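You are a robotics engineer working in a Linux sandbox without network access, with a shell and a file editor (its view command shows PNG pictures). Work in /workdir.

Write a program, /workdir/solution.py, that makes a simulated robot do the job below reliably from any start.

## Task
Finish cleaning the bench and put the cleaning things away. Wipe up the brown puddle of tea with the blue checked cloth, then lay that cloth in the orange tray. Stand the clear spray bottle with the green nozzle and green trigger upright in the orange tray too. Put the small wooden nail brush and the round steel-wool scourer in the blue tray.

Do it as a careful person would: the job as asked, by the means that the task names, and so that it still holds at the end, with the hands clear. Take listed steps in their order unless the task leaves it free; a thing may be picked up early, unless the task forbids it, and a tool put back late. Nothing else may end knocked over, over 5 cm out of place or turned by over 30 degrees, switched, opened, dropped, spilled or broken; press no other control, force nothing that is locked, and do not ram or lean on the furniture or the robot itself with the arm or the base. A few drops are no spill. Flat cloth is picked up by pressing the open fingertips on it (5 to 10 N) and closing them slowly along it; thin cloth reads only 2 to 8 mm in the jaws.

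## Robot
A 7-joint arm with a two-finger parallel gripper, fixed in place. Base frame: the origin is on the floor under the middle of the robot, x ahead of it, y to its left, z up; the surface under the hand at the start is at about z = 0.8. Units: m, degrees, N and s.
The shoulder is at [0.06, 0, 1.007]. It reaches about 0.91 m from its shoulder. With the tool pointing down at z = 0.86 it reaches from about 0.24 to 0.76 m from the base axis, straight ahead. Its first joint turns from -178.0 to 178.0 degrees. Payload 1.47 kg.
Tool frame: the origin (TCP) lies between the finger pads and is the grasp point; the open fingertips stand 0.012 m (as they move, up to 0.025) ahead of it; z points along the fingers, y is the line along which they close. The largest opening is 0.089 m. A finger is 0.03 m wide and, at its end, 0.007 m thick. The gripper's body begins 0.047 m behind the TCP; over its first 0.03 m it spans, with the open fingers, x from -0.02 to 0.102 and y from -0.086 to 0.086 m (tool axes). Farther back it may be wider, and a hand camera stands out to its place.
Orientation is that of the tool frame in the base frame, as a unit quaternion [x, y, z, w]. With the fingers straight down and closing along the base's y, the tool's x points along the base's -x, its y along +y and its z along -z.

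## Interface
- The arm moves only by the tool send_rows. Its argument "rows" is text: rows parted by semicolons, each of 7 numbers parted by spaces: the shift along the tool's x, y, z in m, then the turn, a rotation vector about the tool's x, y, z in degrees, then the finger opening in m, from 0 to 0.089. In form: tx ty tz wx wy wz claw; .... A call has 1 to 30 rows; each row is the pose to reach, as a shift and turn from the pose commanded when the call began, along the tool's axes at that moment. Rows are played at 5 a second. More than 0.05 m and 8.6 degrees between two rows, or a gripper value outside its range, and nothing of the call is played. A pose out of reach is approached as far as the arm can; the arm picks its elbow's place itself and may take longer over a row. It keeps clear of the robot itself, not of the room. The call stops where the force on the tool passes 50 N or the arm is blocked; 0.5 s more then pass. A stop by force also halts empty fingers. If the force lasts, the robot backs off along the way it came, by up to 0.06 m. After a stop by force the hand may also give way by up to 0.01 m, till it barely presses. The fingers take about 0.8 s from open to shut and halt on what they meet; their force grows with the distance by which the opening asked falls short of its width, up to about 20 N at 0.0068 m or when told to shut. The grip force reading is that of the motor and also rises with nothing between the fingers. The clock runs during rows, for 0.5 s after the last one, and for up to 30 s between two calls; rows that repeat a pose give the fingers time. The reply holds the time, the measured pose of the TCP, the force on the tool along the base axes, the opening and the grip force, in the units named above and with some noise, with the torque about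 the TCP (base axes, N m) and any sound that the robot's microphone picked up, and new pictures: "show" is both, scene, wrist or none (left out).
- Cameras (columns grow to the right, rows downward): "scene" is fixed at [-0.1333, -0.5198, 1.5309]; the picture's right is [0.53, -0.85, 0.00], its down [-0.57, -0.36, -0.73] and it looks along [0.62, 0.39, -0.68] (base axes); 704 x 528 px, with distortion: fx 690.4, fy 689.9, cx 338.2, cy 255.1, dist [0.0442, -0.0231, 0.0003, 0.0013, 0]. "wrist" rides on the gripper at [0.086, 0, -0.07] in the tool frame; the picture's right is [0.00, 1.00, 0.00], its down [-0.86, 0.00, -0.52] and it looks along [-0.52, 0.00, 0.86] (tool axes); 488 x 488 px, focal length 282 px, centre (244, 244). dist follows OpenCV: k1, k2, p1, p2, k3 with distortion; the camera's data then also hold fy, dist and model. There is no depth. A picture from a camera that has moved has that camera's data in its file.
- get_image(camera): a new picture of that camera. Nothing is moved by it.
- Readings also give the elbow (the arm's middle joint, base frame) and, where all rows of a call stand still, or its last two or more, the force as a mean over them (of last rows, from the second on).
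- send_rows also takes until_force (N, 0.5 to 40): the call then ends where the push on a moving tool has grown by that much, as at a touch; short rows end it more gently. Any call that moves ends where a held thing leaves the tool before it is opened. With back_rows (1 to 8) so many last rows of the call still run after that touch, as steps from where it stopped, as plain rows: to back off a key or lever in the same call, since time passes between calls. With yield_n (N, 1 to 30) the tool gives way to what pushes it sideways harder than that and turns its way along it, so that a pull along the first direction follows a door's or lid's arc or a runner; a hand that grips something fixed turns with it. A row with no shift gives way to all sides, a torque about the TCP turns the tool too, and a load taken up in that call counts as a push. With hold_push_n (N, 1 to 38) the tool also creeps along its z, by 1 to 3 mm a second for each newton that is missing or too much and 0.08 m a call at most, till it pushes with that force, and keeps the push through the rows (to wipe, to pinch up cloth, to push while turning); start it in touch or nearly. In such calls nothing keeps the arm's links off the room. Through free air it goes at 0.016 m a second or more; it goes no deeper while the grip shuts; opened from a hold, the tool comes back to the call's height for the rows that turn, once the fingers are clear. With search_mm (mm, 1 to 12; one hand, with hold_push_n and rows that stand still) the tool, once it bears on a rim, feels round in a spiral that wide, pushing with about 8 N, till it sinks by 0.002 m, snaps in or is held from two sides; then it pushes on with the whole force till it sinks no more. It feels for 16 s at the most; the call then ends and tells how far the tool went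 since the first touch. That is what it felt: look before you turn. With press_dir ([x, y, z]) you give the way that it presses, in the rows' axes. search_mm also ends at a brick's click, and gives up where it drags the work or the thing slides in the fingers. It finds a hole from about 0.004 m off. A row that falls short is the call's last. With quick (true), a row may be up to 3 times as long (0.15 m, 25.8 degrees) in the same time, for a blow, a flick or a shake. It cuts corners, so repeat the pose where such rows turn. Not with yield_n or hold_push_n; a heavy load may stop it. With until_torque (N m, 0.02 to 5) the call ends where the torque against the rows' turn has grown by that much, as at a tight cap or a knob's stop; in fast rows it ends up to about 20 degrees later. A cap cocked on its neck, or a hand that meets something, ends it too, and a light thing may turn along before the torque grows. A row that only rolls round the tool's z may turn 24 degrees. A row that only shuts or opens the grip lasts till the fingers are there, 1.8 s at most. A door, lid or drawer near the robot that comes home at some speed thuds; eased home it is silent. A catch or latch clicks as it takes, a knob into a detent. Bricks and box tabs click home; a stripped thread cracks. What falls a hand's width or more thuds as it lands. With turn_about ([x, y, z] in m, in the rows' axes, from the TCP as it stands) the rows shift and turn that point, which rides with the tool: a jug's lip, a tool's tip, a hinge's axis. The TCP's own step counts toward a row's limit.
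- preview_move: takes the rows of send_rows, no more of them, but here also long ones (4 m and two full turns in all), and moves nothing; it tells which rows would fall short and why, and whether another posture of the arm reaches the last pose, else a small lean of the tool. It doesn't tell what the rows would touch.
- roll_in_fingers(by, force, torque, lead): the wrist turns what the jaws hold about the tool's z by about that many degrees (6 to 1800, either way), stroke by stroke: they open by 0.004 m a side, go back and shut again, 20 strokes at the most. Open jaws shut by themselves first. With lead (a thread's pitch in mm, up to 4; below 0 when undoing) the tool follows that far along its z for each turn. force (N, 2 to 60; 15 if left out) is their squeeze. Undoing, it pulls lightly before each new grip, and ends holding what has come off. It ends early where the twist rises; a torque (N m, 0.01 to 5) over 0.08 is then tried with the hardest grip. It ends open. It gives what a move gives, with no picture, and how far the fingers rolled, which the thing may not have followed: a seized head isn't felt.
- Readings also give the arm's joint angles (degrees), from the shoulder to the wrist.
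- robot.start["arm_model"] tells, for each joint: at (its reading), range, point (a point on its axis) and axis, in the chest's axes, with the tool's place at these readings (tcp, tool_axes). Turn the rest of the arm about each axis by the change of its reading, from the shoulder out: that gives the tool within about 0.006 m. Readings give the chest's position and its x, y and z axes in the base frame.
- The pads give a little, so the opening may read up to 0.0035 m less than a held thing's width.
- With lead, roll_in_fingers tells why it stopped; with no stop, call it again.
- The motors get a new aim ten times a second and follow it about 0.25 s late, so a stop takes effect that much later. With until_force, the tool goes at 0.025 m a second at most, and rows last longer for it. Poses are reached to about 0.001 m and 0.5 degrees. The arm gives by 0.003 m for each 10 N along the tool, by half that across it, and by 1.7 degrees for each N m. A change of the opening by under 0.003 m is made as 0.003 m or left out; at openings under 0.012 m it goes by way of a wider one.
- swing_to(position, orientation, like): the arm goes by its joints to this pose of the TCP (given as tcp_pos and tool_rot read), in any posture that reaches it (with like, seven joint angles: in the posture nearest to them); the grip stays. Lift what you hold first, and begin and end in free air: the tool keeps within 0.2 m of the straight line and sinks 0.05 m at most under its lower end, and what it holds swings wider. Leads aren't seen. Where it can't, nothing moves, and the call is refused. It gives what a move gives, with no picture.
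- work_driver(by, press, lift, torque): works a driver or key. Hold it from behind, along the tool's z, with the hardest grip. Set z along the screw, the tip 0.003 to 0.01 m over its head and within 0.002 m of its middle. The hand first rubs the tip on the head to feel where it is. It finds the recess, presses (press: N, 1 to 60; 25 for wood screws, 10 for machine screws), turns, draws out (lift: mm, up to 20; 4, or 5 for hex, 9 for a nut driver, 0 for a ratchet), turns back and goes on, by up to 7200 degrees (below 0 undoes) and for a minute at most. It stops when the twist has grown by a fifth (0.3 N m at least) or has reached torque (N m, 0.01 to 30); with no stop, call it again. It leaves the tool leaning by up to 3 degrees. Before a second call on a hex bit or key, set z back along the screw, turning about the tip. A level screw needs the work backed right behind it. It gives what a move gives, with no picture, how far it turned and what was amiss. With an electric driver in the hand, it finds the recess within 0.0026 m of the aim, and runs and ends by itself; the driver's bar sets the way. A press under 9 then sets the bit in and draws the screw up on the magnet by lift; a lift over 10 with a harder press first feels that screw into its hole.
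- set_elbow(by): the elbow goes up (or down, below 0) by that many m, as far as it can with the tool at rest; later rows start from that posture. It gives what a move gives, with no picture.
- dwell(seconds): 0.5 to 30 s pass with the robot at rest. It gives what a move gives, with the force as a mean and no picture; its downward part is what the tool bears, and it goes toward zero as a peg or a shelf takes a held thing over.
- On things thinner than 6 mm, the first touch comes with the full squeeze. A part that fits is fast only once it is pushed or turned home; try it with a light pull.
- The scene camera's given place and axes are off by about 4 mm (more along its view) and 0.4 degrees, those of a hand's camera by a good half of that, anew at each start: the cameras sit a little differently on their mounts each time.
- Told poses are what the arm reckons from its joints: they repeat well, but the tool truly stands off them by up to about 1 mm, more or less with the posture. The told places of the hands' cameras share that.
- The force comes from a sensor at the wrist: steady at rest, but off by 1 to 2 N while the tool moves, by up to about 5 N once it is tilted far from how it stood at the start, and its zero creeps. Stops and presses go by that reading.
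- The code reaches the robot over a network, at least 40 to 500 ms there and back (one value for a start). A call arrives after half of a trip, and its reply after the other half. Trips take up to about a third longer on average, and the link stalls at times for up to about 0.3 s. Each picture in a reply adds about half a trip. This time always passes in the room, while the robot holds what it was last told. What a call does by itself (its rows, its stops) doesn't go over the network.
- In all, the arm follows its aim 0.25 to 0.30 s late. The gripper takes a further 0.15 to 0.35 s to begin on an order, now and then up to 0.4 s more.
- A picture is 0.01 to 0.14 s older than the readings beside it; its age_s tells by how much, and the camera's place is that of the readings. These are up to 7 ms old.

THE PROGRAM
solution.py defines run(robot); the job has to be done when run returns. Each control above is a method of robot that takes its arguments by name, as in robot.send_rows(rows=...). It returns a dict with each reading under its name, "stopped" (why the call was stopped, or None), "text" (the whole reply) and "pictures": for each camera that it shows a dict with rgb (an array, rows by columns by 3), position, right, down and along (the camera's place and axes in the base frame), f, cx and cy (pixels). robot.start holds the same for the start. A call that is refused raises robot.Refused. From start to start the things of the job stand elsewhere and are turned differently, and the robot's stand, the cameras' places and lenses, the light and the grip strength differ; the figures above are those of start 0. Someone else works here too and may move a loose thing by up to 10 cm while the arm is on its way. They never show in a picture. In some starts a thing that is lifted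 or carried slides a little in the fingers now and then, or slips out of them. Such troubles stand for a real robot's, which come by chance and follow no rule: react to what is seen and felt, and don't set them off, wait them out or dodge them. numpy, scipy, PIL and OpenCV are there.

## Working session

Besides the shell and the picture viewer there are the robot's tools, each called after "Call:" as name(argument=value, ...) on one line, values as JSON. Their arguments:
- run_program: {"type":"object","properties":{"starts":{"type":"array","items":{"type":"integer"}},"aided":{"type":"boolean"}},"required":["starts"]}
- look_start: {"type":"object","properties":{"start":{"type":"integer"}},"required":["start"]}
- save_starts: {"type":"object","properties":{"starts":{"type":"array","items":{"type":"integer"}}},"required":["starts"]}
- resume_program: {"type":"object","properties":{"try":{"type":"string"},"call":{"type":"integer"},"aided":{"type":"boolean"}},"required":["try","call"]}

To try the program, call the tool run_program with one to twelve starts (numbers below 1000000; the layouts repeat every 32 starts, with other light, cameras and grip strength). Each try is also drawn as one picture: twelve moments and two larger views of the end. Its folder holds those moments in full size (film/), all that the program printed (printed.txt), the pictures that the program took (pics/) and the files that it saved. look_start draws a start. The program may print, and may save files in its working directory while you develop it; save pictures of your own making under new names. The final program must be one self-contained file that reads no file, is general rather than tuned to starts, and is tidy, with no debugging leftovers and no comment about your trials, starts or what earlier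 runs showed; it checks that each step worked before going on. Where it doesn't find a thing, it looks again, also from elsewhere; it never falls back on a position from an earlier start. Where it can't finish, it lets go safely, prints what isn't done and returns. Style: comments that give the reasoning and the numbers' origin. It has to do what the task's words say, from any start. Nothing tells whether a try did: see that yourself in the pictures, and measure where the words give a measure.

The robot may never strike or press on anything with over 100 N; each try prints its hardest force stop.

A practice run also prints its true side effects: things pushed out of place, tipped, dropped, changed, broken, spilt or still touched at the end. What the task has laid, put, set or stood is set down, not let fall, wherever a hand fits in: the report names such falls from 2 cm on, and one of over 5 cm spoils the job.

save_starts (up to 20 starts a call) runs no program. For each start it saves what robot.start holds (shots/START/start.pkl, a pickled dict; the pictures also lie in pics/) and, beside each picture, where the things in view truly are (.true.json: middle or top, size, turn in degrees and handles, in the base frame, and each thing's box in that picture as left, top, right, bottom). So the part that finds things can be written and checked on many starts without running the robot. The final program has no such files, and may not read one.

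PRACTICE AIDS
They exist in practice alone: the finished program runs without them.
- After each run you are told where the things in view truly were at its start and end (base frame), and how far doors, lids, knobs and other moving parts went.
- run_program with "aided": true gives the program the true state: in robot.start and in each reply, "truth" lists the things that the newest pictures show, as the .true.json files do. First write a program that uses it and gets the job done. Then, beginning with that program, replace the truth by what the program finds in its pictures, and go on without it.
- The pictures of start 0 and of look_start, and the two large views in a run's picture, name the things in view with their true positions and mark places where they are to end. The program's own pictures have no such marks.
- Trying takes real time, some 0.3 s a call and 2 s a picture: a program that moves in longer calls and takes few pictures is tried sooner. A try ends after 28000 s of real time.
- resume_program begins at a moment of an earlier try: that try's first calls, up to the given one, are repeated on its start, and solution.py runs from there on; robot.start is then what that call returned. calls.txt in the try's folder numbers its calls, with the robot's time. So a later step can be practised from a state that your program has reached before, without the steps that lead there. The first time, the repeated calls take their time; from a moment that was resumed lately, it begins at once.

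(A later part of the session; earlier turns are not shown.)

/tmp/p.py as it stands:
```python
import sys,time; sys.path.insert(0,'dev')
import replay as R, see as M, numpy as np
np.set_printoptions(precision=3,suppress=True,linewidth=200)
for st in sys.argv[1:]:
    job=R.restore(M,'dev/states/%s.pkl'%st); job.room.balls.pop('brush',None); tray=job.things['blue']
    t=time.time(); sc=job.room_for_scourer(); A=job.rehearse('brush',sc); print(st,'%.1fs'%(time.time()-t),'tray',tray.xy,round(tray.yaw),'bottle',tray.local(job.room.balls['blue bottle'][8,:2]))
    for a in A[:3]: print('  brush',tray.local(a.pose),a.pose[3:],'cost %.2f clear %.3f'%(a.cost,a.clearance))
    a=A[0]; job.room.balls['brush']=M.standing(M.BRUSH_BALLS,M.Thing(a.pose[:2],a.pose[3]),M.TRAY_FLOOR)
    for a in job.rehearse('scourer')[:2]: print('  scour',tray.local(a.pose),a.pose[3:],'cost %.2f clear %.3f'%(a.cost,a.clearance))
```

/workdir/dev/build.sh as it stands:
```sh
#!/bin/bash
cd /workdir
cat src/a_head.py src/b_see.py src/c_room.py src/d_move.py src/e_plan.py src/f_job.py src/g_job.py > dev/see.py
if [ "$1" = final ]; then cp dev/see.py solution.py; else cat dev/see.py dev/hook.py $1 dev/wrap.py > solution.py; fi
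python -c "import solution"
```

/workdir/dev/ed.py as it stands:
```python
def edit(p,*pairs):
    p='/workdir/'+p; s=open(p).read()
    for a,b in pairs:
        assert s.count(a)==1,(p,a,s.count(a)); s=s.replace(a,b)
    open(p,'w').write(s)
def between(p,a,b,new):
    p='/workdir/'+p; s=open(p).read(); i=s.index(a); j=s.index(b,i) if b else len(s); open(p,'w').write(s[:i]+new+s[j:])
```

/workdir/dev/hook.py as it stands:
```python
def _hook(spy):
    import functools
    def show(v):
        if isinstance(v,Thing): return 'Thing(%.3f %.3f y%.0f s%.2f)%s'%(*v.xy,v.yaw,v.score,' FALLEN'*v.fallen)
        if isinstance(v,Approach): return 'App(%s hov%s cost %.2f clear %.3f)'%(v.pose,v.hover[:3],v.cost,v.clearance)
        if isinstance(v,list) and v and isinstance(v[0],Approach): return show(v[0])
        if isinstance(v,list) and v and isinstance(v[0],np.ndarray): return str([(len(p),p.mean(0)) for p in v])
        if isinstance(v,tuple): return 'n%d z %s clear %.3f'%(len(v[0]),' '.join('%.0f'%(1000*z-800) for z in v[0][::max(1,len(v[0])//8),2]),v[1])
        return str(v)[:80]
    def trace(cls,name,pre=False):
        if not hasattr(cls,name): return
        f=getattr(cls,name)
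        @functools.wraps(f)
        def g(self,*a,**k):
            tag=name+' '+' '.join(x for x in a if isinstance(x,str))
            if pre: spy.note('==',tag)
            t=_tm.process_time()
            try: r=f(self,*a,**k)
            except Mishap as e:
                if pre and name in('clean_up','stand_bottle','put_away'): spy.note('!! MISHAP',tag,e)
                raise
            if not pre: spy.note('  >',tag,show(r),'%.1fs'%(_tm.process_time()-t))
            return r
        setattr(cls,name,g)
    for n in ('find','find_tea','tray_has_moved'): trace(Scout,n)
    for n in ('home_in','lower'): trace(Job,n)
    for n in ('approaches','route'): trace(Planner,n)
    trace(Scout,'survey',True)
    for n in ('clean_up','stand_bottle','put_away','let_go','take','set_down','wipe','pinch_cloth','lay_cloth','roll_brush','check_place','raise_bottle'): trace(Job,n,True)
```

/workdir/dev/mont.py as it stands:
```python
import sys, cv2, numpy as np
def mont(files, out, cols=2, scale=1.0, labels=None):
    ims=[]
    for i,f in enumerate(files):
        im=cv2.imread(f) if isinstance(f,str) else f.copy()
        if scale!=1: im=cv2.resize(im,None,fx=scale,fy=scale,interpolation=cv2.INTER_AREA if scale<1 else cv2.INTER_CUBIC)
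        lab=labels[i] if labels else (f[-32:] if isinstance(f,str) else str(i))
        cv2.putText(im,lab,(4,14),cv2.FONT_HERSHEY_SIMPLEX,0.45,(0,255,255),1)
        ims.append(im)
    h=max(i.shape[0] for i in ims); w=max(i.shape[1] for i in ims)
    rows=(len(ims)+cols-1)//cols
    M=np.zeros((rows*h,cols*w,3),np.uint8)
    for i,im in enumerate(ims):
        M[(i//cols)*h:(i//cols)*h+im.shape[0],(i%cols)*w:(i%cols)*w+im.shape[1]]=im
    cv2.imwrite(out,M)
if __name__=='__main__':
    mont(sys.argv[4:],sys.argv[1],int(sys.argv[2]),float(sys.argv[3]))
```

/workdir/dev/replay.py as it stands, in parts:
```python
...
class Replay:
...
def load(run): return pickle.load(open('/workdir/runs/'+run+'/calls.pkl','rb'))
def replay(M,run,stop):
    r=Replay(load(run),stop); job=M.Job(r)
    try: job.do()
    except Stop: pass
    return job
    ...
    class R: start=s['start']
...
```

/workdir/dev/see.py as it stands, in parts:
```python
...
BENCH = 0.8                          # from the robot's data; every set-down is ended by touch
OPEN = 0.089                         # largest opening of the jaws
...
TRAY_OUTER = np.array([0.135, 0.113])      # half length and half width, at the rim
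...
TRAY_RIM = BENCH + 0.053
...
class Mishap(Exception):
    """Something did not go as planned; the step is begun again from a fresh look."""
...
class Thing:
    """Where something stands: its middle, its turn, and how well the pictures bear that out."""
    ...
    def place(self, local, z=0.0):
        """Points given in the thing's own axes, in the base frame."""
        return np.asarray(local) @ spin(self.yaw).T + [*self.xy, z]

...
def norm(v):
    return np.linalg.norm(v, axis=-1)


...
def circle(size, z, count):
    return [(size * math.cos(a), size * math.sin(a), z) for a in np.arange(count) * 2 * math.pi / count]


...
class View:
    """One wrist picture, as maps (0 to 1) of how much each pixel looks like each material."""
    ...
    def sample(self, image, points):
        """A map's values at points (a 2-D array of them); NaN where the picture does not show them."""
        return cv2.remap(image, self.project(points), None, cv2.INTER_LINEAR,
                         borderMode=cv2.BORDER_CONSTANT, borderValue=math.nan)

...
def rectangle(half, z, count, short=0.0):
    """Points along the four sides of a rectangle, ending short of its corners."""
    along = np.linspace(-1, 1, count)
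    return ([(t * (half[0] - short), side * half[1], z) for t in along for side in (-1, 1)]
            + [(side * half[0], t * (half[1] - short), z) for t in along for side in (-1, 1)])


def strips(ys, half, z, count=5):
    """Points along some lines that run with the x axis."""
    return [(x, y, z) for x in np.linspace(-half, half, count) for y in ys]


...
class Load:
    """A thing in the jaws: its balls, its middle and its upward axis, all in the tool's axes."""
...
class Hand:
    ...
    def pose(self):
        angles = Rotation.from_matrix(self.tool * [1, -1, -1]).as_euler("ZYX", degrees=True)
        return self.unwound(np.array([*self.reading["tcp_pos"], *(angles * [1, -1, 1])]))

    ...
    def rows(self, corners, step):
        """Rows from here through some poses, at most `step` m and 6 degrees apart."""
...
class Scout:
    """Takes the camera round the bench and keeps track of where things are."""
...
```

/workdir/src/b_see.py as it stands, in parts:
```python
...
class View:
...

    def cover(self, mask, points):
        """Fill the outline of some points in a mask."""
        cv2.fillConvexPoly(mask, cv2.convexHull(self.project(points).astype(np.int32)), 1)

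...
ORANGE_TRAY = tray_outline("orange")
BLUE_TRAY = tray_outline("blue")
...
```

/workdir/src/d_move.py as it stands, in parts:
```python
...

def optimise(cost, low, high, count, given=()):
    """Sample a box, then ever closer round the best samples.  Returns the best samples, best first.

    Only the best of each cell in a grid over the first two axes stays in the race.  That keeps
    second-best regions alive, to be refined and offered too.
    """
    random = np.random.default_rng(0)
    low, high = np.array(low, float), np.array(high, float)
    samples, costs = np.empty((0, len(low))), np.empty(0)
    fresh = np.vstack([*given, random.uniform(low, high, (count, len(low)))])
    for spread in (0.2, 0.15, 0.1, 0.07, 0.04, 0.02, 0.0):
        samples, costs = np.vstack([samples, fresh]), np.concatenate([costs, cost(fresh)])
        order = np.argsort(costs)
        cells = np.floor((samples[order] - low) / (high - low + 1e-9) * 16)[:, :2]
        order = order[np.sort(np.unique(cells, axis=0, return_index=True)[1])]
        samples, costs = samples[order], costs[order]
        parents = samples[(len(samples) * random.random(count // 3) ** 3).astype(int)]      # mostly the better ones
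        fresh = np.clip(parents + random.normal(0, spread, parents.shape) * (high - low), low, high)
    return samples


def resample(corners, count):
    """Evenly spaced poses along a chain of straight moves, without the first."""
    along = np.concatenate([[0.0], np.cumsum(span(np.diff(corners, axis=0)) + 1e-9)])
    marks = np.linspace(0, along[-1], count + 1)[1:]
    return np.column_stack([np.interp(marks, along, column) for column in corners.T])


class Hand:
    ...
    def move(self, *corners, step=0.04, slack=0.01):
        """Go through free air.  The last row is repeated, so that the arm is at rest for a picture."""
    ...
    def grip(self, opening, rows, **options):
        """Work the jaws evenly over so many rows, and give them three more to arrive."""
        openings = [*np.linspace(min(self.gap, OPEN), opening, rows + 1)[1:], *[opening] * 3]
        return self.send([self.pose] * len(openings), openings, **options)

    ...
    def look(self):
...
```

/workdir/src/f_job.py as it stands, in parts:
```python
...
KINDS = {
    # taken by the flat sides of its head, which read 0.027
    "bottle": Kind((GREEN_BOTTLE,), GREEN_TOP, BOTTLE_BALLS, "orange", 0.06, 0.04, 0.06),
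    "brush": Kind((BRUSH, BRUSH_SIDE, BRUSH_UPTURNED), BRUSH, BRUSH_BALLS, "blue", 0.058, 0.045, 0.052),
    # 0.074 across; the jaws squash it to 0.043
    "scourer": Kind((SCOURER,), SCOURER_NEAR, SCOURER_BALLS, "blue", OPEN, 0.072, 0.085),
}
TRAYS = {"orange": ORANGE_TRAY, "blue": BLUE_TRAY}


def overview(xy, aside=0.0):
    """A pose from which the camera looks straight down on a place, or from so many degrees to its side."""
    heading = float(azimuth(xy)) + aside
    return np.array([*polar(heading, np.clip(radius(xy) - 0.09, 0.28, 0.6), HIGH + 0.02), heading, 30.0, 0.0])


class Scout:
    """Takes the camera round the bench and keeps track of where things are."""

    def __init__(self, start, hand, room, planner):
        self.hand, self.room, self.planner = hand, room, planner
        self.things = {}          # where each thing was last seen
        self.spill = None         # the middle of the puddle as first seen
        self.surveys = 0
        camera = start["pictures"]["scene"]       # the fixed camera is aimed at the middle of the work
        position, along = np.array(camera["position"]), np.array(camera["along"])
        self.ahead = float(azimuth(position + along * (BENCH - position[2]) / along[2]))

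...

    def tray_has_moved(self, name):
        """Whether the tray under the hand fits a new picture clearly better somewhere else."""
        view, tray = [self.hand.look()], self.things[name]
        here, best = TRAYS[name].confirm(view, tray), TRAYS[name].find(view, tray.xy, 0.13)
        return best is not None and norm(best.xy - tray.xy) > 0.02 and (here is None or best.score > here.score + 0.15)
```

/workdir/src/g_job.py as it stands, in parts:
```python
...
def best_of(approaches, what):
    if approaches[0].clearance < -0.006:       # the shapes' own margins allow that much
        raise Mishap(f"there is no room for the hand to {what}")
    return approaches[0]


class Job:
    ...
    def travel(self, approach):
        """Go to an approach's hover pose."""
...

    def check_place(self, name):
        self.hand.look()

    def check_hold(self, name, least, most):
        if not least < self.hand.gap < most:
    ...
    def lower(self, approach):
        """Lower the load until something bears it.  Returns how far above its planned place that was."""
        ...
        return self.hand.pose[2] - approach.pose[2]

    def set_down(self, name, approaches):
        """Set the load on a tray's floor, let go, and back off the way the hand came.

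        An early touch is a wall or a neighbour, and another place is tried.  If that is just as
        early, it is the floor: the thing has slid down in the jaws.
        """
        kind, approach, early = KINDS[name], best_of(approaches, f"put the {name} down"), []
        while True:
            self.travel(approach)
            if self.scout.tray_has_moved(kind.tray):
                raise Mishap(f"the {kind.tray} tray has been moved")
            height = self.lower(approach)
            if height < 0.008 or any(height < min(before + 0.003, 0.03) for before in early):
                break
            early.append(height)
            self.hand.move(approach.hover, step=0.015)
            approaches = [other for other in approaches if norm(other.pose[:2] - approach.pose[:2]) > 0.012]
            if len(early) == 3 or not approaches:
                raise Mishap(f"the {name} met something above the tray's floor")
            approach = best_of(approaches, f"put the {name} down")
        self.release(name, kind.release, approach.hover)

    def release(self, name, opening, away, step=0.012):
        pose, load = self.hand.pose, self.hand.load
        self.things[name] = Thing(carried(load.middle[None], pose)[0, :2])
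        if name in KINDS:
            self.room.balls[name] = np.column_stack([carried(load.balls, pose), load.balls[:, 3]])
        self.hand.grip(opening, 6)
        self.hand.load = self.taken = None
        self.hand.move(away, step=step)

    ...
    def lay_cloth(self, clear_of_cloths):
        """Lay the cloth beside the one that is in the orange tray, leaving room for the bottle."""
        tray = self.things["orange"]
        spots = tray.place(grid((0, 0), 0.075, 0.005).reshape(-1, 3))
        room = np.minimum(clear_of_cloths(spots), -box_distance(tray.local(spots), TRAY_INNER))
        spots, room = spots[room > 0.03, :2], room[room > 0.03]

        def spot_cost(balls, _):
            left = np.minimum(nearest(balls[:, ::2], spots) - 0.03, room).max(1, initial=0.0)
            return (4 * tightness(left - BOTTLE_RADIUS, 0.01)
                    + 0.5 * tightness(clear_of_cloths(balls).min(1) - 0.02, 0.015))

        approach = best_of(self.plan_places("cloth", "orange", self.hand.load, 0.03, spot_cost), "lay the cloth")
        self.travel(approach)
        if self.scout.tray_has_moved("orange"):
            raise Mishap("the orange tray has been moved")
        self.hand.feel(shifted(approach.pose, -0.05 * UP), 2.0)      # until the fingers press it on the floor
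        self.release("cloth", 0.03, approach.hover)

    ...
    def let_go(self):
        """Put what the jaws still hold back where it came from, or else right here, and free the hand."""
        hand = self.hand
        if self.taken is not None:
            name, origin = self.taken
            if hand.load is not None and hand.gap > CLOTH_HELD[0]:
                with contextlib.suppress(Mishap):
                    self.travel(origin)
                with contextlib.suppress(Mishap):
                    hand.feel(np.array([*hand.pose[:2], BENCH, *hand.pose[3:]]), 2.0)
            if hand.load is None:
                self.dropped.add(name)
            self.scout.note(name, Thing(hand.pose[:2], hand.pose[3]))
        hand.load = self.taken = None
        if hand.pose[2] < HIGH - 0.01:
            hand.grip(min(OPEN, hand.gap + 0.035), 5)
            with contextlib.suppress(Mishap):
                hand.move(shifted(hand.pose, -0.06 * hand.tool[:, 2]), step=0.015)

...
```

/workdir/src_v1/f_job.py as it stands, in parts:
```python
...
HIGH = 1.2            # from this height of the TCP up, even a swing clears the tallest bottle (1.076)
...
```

```bash
cd /workdir; for n in bottle brush scourer; do echo $n; for d in runs/017_* runs/023_*; do awk -v n=$n '/== set_down/{c=$3} /> lower/{if(c==n) printf "%.0f ", $3*1000}' $d/log.txt; done; echo; done; sed -n 1,40p dev/t5.py
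```

```text
bottle
-0 -0 0 -0 -0 0 -0 1 -0 0 0 -0 -1 -0 
brush
5 4 0 1 0 1 -0 35 27 1 0 0 0 0 20 20 
scourer
-1 0 1 3 0 2 0 0 1 1 -0 1 -0 5 
import sys,warnings; sys.path.insert(0,'dev'); warnings.simplefilter('ignore')
from see import *
import pickle,glob,time
from mont import mont
np.set_printoptions(precision=3,suppress=True,linewidth=200)
def load(run):
    V=[];T={}; C=pickle.load(open(run+'/calls.pkl','rb'))
    for name,kw,r in C:
        if name!='get_image' or kw['camera']!='wrist': continue
        d=r['pictures']['wrist']; rd=r['reading']
        V.append(View(d,np.array(rd['tcp_pos']),Rotation.from_quat(rd['tool_rot']).as_matrix(),rd['finger_gap'])); V[-1].rgb=d['rgb']
        for t in r.get('truth',[]):
            k=t['name']
            if k=='tray': k='orange' if np.hypot(*t['top'][:2])<0.65 else 'blue'; t['centre']=t['top']
            T[k]=t
    return V,T,C
def topview(V,G):
    S=np.array([[v.sample(np.where(v.hidden,np.nan,v.rgb[...,k]).astype(np.float32),G) for k in (2,1,0)] for v in V])
    return np.nan_to_num(np.nanmedian(S,0)).transpose(1,2,0).astype(np.uint8)
if __name__=='__main__':
  ims=[]
  for st in sys.argv[1:]:
    V,T,_=load('runs/008_start'+st); V=V[:10]; t0=time.time()
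    room=Room(); room.trays={'o':ORANGE_TRAY.find(V),'b':BLUE_TRAY.find(V)}; bt=room.trays['b']
    room.balls={'g':standing(BOTTLE_BALLS,GREEN_BOTTLE.find(V),BENCH),'br':standing(BRUSH_BALLS,BRUSH.find(V),BENCH),'s':standing(SCOURER_BALLS,SCOURER.find(V),BENCH)}
    bb=BLUE_BOTTLE.find(V,bt.xy,0.12,lambda p:box_distance(bt.local(p),TRAY_INNER)<-0.03)
    if bb: room.balls['bb']=standing(BOTTLE_BALLS,bb,TRAY_FLOOR)
    C=patches(V,'checks',BENCH+0.008,SHOULDER,1.0,0.003,0.35,0.03); P=patches(V,'tea',BENCH,SHOULDER,1.0,0.002,0.4,0.008)
    room.map_clutter(V,C[:1]+P[:1])
    G=grid((0.5,0.05),0.72,0.002,BENCH+0.02); top=topview(V,G)
    ij=np.clip(np.round((G[...,:2]-room.corner[:2])/room.CELL).astype(int),0,len(room.top)-1); H=room.top[ij[...,0],ij[...,1]]
    col=cv2.applyColorMap(np.clip(H/0.3*255,0,255).astype(np.uint8),cv2.COLORMAP_JET); o=top.copy(); o[H>0]=col[H>0]
    for k in ('kitchen cleaner','sponge','measuring jug','scrubbing brush','funnel'):
        if k in T and 'size' in T[k]:
            t=T[k]; p=Thing(np.array(t['centre'][:2]),t['yaw']).place(rectangle(np.array(t['size'])/2,0,2))
            cv2.polylines(o,[cv2.convexHull(((p[:,:2]-G[0,0,:2])/0.002)[:,::-1].astype(np.int32))],True,(255,255,255))
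    ims+=[np.ascontiguousarray(o[::-1,::-1][80:520])]
  mont(ims,'view/m1.png',2,1.0)
```

```bash
cd /workdir; cat > dev/bot.py <<'EOF'
import re,pickle,sys,glob,numpy as np,cv2
sys.path.insert(0,'dev')
def shots(pattern,tag):
    for d in sorted(glob.glob('runs/'+pattern+'_start*')):
        C=pickle.load(open(d+'/calls.pkl','rb')); last={}; L=open(d+'/log.txt').read().split('\n'); img=None
        for i,l in enumerate(L):
            m=re.search(r'> find (\w+) Thing\((\S+) (\S+) y(\S+) s',l)
            if m: last[m[1]]=(float(m[2]),float(m[3]),float(m[4]))
            if 'image wrist' in l: img=int(l.split()[0])
            if tag=='check' and l.startswith('== check_place'): yield d[5:],l.split()[2],C[int(L[i+1].split()[0])][2],last[l.split()[2]]
            if tag=='tray' and 'tray_has_moved' in l: yield d[5:],l.split()[2],C[img][2],last[l.split()[2]]
if __name__=='__main__':
    S=list(shots('023','check')); rows=[]
    for n in ('cloth','bottle','brush','scourer'):
        ims=[cv2.resize(r['pictures']['wrist']['rgb'][...,::-1],(200,200),interpolation=cv2.INTER_AREA) for d,k,r,t in S if k==n][:7]
        rows.append(np.hstack(ims))
    cv2.imwrite('view/m1.png',np.vstack(rows))
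EOF
python dev/bot.py
```

```text
(no output)
```

View /workdir/view/m1.png

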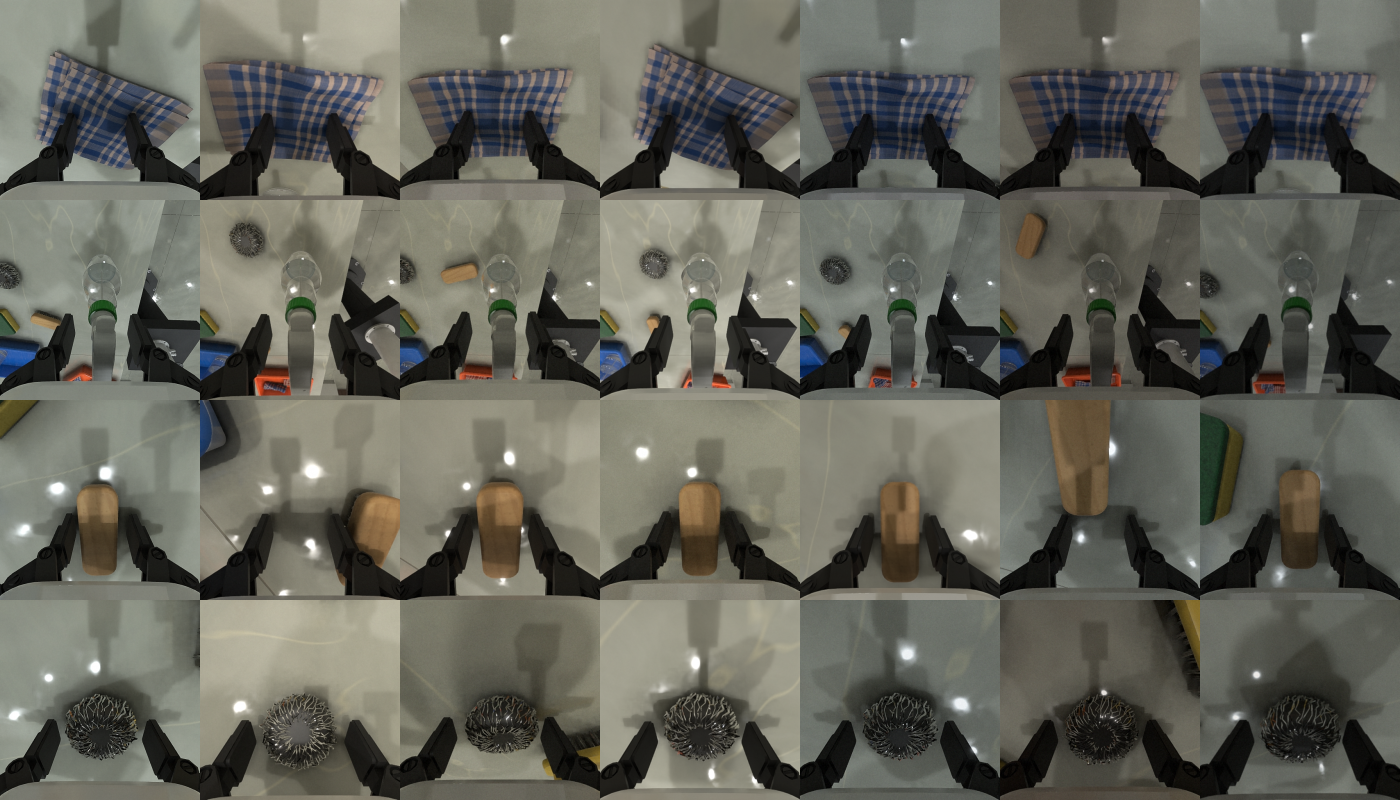

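```bash
cd /workdir; dev/build.sh; cat > /tmp/b.py <<'EOF'
import sys,warnings; sys.path.insert(0,'dev'); warnings.simplefilter('ignore')
from see import *
from bot import shots
np.set_printoptions(precision=2,suppress=True,linewidth=200)
def view(r,load=None):
    rd=r['reading']; return View(r['pictures']['wrist'],np.array(rd['tcp_pos']),Rotation.from_quat(rd['tool_rot']).as_matrix(),rd['finger_gap'],load)
MK={'bottle':('green',circle(0.018,BENCH+0.204,12)),'brush':('brush',strips((-0.008,-0.003),0.04,BENCH+0.03,9)),'scourer':('steel',circle(0.025,BENCH+0.025,16)),
 'cloth':('checks',[(x,y,BENCH+0.008) for x in np.linspace(-0.05,0.05,15) for y in np.linspace(-0.03,0.03,15)])}
S=list(shots('023','check'))
for n,(m,P) in MK.items():
    for d,k,r,t in S:
        if k!=n: continue
        v=view(r); th=Thing(np.array(t[:2]),t[2])
        f=lambda dx,dy: np.nanmean(v.sample(v.maps[m],th.place(np.array(P)+[dx,dy,0])[None]))
        print(n,d,'%.2f'%f(0,0),np.array([f(*o) for o in [(0.005,0),(-0.005,0),(0,0.005),(0,-0.005)]]),np.array([f(*o) for o in [(0.03,0),(-0.03,0),(0,0.03),(0,-0.03)]]),np.array([f(*o) for o in [(0.05,0),(-0.05,0),(0,0.05),(0,-0.05)]]))
EOF
python /tmp/b.py
```

```text
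bottle 023_start12 0.24 [0.25 0.06 0.25 0.24] [0.   0.24 0.01 0.02] [0. 0. 0. 0.]
bottle 023_start21 0.31 [0.28 0.02 0.28 0.2 ] [0.   0.18 0.09 0.  ] [0. 0. 0. 0.]
bottle 023_start26 0.27 [0.29 0.19 0.22 0.2 ] [0.   0.23 0.13 0.  ] [0. 0. 0. 0.]
bottle 023_start28 0.23 [0.3  0.04 0.25 0.24] [0.   0.23 0.   0.05] [0. 0. 0. 0.]
bottle 023_start29 0.22 [0.34 0.13 0.24 0.24] [0.   0.23 0.   0.1 ] [0. 0. 0. 0.]
bottle 023_start30 0.23 [0.31 0.03 0.25 0.25] [0.   0.22 0.02 0.03] [0. 0. 0. 0.]
bottle 023_start31 0.21 [0.36 0.23 0.19 0.22] [0.   0.21 0.05 0.03] [0. 0. 0. 0.]
bottle 023_start7 0.38 [0.33 0.17 0.28 0.25] [0.   0.25 0.09 0.  ] [0. 0. 0. 0.]
brush 023_start12 1.00 [0.97 1.   1.   1.  ] [0.67 0.86 0.   0.  ] [0.44 0.8  0.   0.  ]
brush 023_start21 0.00 [0. 0. 0. 0.] [0. 0. 0. 0.] [0.   0.   0.   0.78]
brush 023_start21 1.00 [1. 1. 1. 1.] [0.75 1.   0.   0.  ] [0.53 1.   0.   0.  ]
brush 023_start26 1.00 [1.   1.   1.   0.95] [0.67 0.86 0.02 0.  ] [0.44 0.8  0.   0.  ]
brush 023_start28 1.00 [1. 1. 1. 1.] [0.67 1.   0.   0.  ] [0.44 1.   0.   0.  ]
brush 023_start29 0.11 [0.11 0.06 0.22 0.  ] [0.28 0.   0.33 0.  ] [0.39 0.   0.   0.  ]
brush 023_start29 1.00 [1.   1.   1.   0.99] [0.66 0.75 0.   0.  ] [0.44 0.67 0.   0.  ]
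brush 023_start30 1.00 [1. 1. 1. 1.] [1.   0.76 0.   0.  ] [1.   0.53 0.   0.  ]
brush 023_start31 1.00 [1. 1. 1. 1.] [0.78 1.   0.   0.  ] [0.56 1.   0.   0.  ]
brush 023_start7 1.00 [1. 1. 1. 1.] [0.74 1.   0.   0.  ] [0.52 1.   0.   0.  ]
scourer 023_start12 0.97 [0.98 0.97 0.95 0.99] [0.48 0.32 0.45 0.59] [0.26 0.23 0.49 0.35]
scourer 023_start21 1.00 [1.   1.   0.95 1.  ] [0.39 0.42 0.43 0.42] [0.27 0.83 0.19 0.83]
scourer 023_start26 0.90 [0.8  0.85 0.9  0.88] [0.62 0.41 0.67 0.31] [0.26 0.49 0.37 0.23]
scourer 023_start28 1.00 [0.99 1.   0.94 0.99] [0.53 0.43 0.37 0.5 ] [0.29 0.33 0.27 0.33]
scourer 023_start29 0.98 [0.99 0.99 1.   1.  ] [0.6  0.54 0.31 0.5 ] [0.28 0.69 0.22 0.31]
scourer 023_start30 0.95 [0.94 0.95 0.92 0.99] [0.41 0.47 0.52 0.57] [0.29 0.44 0.32 0.34]
scourer 023_start31 0.93 [0.79 1.   0.99 0.88] [0.56 0.49 0.55 0.63] [0.19 0.33 0.5  0.28]
scourer 023_start7 0.87 [0.92 0.69 0.68 0.82] [0.42 0.86 0.68 0.74] [0.25 0.43 0.38 0.37]
cloth 023_start12 0.78 [0.81 0.78 0.78 0.75] [0.57 0.72 0.69 0.64] [0.43 0.55 0.47 0.38]
cloth 023_start21 0.77 [0.77 0.77 0.78 0.76] [0.62 0.59 0.67 0.74] [0.42 0.45 0.43 0.46]
cloth 023_start26 0.78 [0.74 0.74 0.79 0.79] [0.54 0.6  0.67 0.64] [0.37 0.44 0.44 0.37]
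cloth 023_start28 0.77 [0.78 0.8  0.8  0.72] [0.56 0.69 0.7  0.66] [0.45 0.5  0.47 0.41]
cloth 023_start29 0.70 [0.75 0.71 0.73 0.72] [0.53 0.58 0.65 0.65] [0.35 0.39 0.41 0.38]
cloth 023_start30 0.74 [0.73 0.74 0.75 0.74] [0.52 0.6  0.67 0.66] [0.38 0.42 0.42 0.39]
cloth 023_start31 0.76 [0.73 0.78 0.75 0.76] [0.59 0.61 0.65 0.76] [0.42 0.47 0.43 0.47]
cloth 023_start7 0.76 [0.74 0.77 0.78 0.76] [0.61 0.57 0.66 0.75] [0.4  0.45 0.44 0.47]
```

```bash
cd /workdir; cat > /tmp/s2.py <<'EOF'
import sys,pickle; sys.path.insert(0,'dev')
import replay as R, see023 as M
for run in sys.argv[1:]:
    out=[]
    f=M.Scout.tray_has_moved
    def g(self,name):
        n=self.hand.robot.n+1
        out.append((run,name,n,dict(self.things[name].__dict__),dict(self.hand.load.__dict__),self.hand.pose[:3],self.hand.tool,self.hand.gap,self.hand.robot.C[n][2]['pictures']['wrist']))
        return f(self,name)
    M.Scout.tray_has_moved=g
    try: R.replay(M,run,999)
    except RuntimeError as e: print(run,e)
    M.Scout.tray_has_moved=f
    pickle.dump(out,open('dev/states/tray_%s.pkl'%run,'wb'))
EOF
(python /tmp/s2.py 023_start{21,28,12,29} & python /tmp/s2.py 023_start{7,26,30,31} & wait) 2>&1 | grep -v -E "While|All done"
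cat > /tmp/t.py <<'EOF'
import sys,warnings,glob,pickle; sys.path.insert(0,'dev'); warnings.simplefilter('ignore')
from see import *
np.set_printoptions(precision=2,suppress=True,linewidth=200)
for f in sorted(glob.glob('dev/states/tray_*.pkl')):
  for run,name,n,tray,load,tcp,tool,gap,pic in pickle.load(open(f,'rb')):
    v=View(pic,tcp,tool,gap,Load(**load)); tray=Thing(**tray)
    on,off=[np.array(rectangle(TRAY_OUTER+d,TRAY_RIM,25,0.025)) for d in (-0.01,0.012)]
    def mis(dx,dy):
        a,b=[v.sample(v.maps[name],tray.place(p+[dx,dy,0])[None]) for p in (on,off)]
        return np.nanmean(a-b),np.isfinite(a-b).sum()
    print(run,name,n,'%.2f n%d'%mis(0,0),np.array([mis(*o)[0] for o in [(0.025,0),(-0.025,0),(0,0.025),(0,-0.025)]]))
EOF
python /tmp/t.py
```

```text
023_start12 orange 73 0.91 n23 [0.72 0.35 0.01 0.46]
023_start12 orange 109 0.89 n64 [0.27 0.24 0.67 0.59]
023_start12 blue 138 0.96 n19 [0.97 0.91 0.   0.1 ]
023_start12 blue 167 0.93 n24 [0.93 0.84 0.08 0.12]
023_start21 orange 75 0.84 n22 [0.61 0.28 0.13 0.66]
023_start21 orange 111 0.92 n66 [0.58 0.53 0.41 0.23]
023_start21 blue 164 0.70 n19 [0.57 0.61 0.11 0.13]
023_start21 blue 168 0.75 n17 [0.18 0.37 0.36 0.4 ]
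023_start21 blue 196 0.75 n41 [0.38 0.19 0.56 0.43]
023_start26 orange 73 0.99 n23 [0.21 0.83 0.55 0.03]
023_start26 orange 108 0.77 n45 [ 0.71  0.55 -0.   -0.03]
023_start26 blue 137 0.93 n20 [ 0.86  0.9   0.21 -0.01]
023_start26 blue 167 0.73 n20 [0.23 0.21 0.56 0.52]
023_start28 orange 73 0.72 n23 [ 0.32  0.92  0.13 -0.04]
023_start28 orange 108 0.81 n49 [0.1  0.18 0.53 0.44]
023_start28 blue 138 0.85 n15 [ 0.4   0.85  0.22 -0.47]
023_start28 blue 169 0.94 n22 [0.22 0.14 0.69 0.86]
023_start29 orange 72 0.81 n21 [ 0.38  1.    0.17 -0.04]
023_start29 orange 106 0.79 n51 [0.11 0.21 0.34 0.58]
023_start29 blue 159 0.80 n21 [0.78 0.84 0.   0.14]
023_start29 blue 188 0.95 n18 [0.37 0.47 0.57 0.53]
023_start30 orange 73 0.97 n32 [0.56 0.52 0.28 0.83]
023_start30 orange 108 0.81 n64 [0.54 0.44 0.24 0.33]
023_start30 blue 139 0.77 n20 [ 0.6   0.52  0.33 -0.11]
023_start30 blue 168 0.54 n18 [0.26 0.19 0.15 0.37]
023_start31 orange 72 0.66 n22 [0.42 0.59 0.59 0.16]
023_start31 orange 106 0.81 n51 [0.13 0.21 0.31 0.62]
023_start31 blue 135 1.00 n17 [1.   1.   0.18 0.15]
023_start31 blue 165 1.00 n18 [0.41 0.37 0.63 0.65]
023_start7 orange 74 0.93 n28 [0.25 0.21 0.42 0.9 ]
023_start7 orange 109 0.95 n66 [0.58 0.47 0.51 0.39]
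023_start7 blue 139 0.15 n20 [0.12 0.13 0.08 0.13]
023_start7 blue 144 0.10 n21 [0.14 0.16 0.08 0.08]
023_start7 blue 175 0.78 n13 [0.29 0.18 0.27 0.57]
```

```bash
cd /workdir; cat > /tmp/e.py <<'EOF'
import sys; sys.path.insert(0,'dev')
from ed import *
between('src/d_move.py','def optimise(','def resample(','''def optimise(cost, low, high, count, given=()):
    """Sample a box, then ever closer round the best samples.  Returns the best samples, best first.

    Only the best of each cell in a grid over the first three axes stays in the race.  That keeps
    second-best regions alive, to be refined and offered too.
    """
    random = np.random.default_rng(0)
    low, high = np.array(low, float), np.array(high, float)
    samples, costs = np.empty((0, len(low))), np.empty(0)
    fresh = np.vstack([*given, random.uniform(low, high, (count, len(low)))])
    for spread in np.geomspace(0.25, 0.015, 12):
        samples, costs = np.vstack([samples, fresh]), np.concatenate([costs, cost(fresh)])
        order = np.argsort(costs)
        cells = np.floor((samples[order] - low) / (high - low + 1e-9) * 12)[:, :3]
        order = order[np.sort(np.unique(cells, axis=0, return_index=True)[1])]
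        samples, costs = samples[order], costs[order]
        parents = samples[(len(samples) * random.random(count // 3) ** 4).astype(int)]      # mostly the better ones
        steps = random.normal(0, spread, parents.shape) * random.random((len(parents), 1))
        fresh = np.clip(parents + steps * (high - low), low, high)
    return samples


''')
edit('src/b_see.py',('''    def cover(self, mask, points):''','''    def share(self, material, on, off=None):
        """The mean of a material's map over the points that show, less that over their partners in `off`."""
        values = self.sample(self.maps[material], on[None])
        if off is not None:
            values -= self.sample(self.maps[material], off[None])
        return np.nansum(values) / max(np.isfinite(values).sum(), 1)

    def cover(self, mask, points):'''))
between('src/f_job.py','''
    def tray_has_moved(self, name):''',None,'''
    def is_in_place(self, name):
        """A last look from close by, since a thing may have been moved while the hand was on its way.

        A doubt is raised only once for a place: what is then found there again has not moved.
        """
        thing, (material, least, *points) = self.things[name], MARKS[name]
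        if self.hand.look().share(material, *(thing.place(part) for part in points)) > least:
            return True
        doubted, self.doubted[name] = self.doubted.get(name, math.inf), thing.xy
        return norm(thing.xy - doubted) < 0.012
''')
edit('src/f_job.py',('''TRAYS = {"orange": ORANGE_TRAY, "blue": BLUE_TRAY}
''','''TRAYS = {"orange": ORANGE_TRAY, "blue": BLUE_TRAY}

# What shows of a thing from close by: a material, the share of it to pass (about two thirds of the least
# that is seen with the thing in its place), points on the thing and, for a tray, points just off its rim.
RIM_MARKS = [rectangle(TRAY_OUTER + margin, TRAY_RIM, 40, 0.037 + margin) for margin in (-0.01, 0.012)]
MARKS = {
    "cloth": ("checks", 0.5, strips(np.linspace(-0.03, 0.03, 15), 0.05, BENCH + 0.008, 15)),
    "bottle": ("green", 0.1, [point for z in (0.198, 0.204, 0.21) for point in circle(0.018, BENCH + z, 16)]),
    "brush": ("brush", 0.65, strips((-0.008, -0.003), 0.04, BENCH + 0.03, 9)),
    "scourer": ("steel", 0.6, circle(0.025, BENCH + 0.025, 16)),
    "orange": ("orange", 0.4, *RIM_MARKS),
    "blue": ("blue", 0.4, *RIM_MARKS),
}
'''),
('''        self.surveys = 0
''','''        self.doubted = {}         # where a last look missed each thing
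        self.surveys = 0
'''))
p='src/g_job.py'
edit(p,('''    def check_place(self, name):
        self.hand.look()
''','''    def check_place(self, name):
        if not self.scout.is_in_place(name):
            raise Mishap(f"the {name}{' tray' * (name in TRAYS)} is no longer where it was")
'''),
('''        if self.scout.tray_has_moved("orange"):
            raise Mishap("the orange tray has been moved")
''','''        self.check_place("orange")
'''),
('''        if hand.pose[2] < HIGH - 0.01:
            hand.grip(min(OPEN, hand.gap + 0.035), 5)
''','''        if hand.pose[2] < HIGH - 0.01:
            if hand.opening == 0:
                hand.grip(min(OPEN, hand.gap + 0.035), 5)
'''),('[:120]','[:200]'))
between(p,'    def set_down(self, name, approaches):','    def release(','''    def set_down(self, name, approaches):
        """Set the load on a tray's floor, let go, and back off the way the hand came.

        The floor is met within 0.005 m of the plan.  An earlier touch is a wall or a neighbour, and
        another place is tried, or the load has slid in the jaws, and it has to be taken afresh.
        """
        kind = KINDS[name]
        for _ in range(3):
            approach = best_of(approaches, f"put the {name} down")
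            self.travel(approach)
            self.check_place(kind.tray)
            if self.lower(approach) < kind.early:
                self.release(name, kind.release, approach.hover)
                return
            self.hand.move(approach.hover, step=0.015)
            approaches = [other for other in approaches if norm(other.pose[:2] - approach.pose[:2]) > 0.015]
        raise Mishap(f"the {name} met something above the tray's floor")

''')
edit(p,('''    if approaches[0].clearance < -0.006: ''','''    if not approaches or approaches[0].clearance < -0.006: '''),('kind.early','0.012'))
edit('dev/hook.py',("'tray_has_moved'","'is_in_place'"),("'check_place',",""),
("    trace(Scout,'survey',True)","    trace(View,'share')\n    trace(Scout,'survey',True)"))
EOF
python /tmp/e.py; dev/build.sh; sed -i 's/for d in (-0.01,0.012)\]/for d in (-0.01,0.012)]; on,off=map(np.array,RIM_MARKS)/' /tmp/t.py; python /tmp/t.py | awk '{printf "%s ", $4}'; echo; sed -i "s/circle(0.018,BENCH+0.204,12)/MARKS['bottle'][2]/" /tmp/b.py; python /tmp/b.py | grep bottle;  python /tmp/p.py 023_start21_152 023_start28_125
```

```text
0.92 0.89 0.97 0.95 0.88 0.91 0.67 0.74 0.74 0.99 0.77 0.93 0.74 0.71 0.82 0.87 0.94 0.82 0.79 0.83 0.96 0.99 0.81 0.75 0.51 0.71 0.77 1.00 1.00 0.94 0.96 0.09 0.06 0.79 
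bottle 023_start12 0.22 [0.26 0.07 0.21 0.26] [0.   0.17 0.08 0.04] [0. 0. 0. 0.]
bottle 023_start21 0.27 [0.28 0.11 0.2  0.2 ] [0.   0.2  0.06 0.01] [0. 0. 0. 0.]
bottle 023_start26 0.24 [0.21 0.13 0.18 0.2 ] [0.   0.14 0.04 0.02] [0. 0. 0. 0.]
bottle 023_start28 0.22 [0.21 0.1  0.21 0.26] [0.   0.18 0.06 0.03] [0. 0. 0. 0.]
bottle 023_start29 0.23 [0.23 0.14 0.2  0.24] [0.   0.19 0.06 0.04] [0. 0. 0. 0.]
bottle 023_start30 0.26 [0.22 0.11 0.22 0.26] [0.   0.18 0.09 0.04] [0. 0. 0. 0.]
bottle 023_start31 0.27 [0.22 0.17 0.21 0.19] [0.   0.16 0.05 0.02] [0. 0. 0. 0.]
bottle 023_start7 0.30 [0.23 0.14 0.25 0.22] [0.   0.17 0.06 0.04] [0. 0. 0. 0.]
023_start21_152 12.5s tray [0.537 0.596] 35 bottle [-0.063  0.013]
  brush [0.063 0.002] [49.666 37.565 20.495] cost 7.20 clear 0.006
  brush [0.062 0.002] [50.666 37.544 20.488] cost 7.21 clear 0.007
  brush [0.062 0.003] [51.408 37.688 21.193] cost 7.27 clear 0.007
  scour [-0.006 -0.057] [111.086  14.626  -5.733] cost 2.74 clear 0.005
  scour [-0.001 -0.059] [104.603  15.874  -5.522] cost 3.27 clear 0.004
023_start28_125 12.1s tray [ 0.733 -0.002] -4 bottle [-0.059  0.011]
  brush [0.066 0.032] [45.228 31.315 10.698] cost 2.75 clear 0.012
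  brush [0.063 0.034] [44.572 31.066 11.691] cost 2.92 clear 0.011
  brush [0.068 0.024] [45.275 30.86   9.814] cost 2.94 clear 0.011
  scour [ 0.018 -0.051] [81.583 11.16  -1.725] cost 1.36 clear 0.010
  scour [ 0.015 -0.051] [86.027 12.02  -2.04 ] cost 1.42 clear 0.010
```

```bash
cd /workdir; ls; wc -l src/*.py solution.py; cat dev/build.sh
```

```text
dev
pics
runs
shots
solution.py
src
src_v1
start0
view
   117 src/a_head.py
   260 src/b_see.py
    91 src/c_room.py
   252 src/d_move.py
   106 src/e_plan.py
   210 src/f_job.py
   468 src/g_job.py
  1570 solution.py
  3074 total
#!/bin/bash
cd /workdir
cat src/a_head.py src/b_see.py src/c_room.py src/d_move.py src/e_plan.py src/f_job.py src/g_job.py > dev/see.py
if [ "$1" = final ]; then cp dev/see.py solution.py; else cat dev/see.py dev/hook.py $1 dev/wrap.py > solution.py; fi
python -c "import solution"
```

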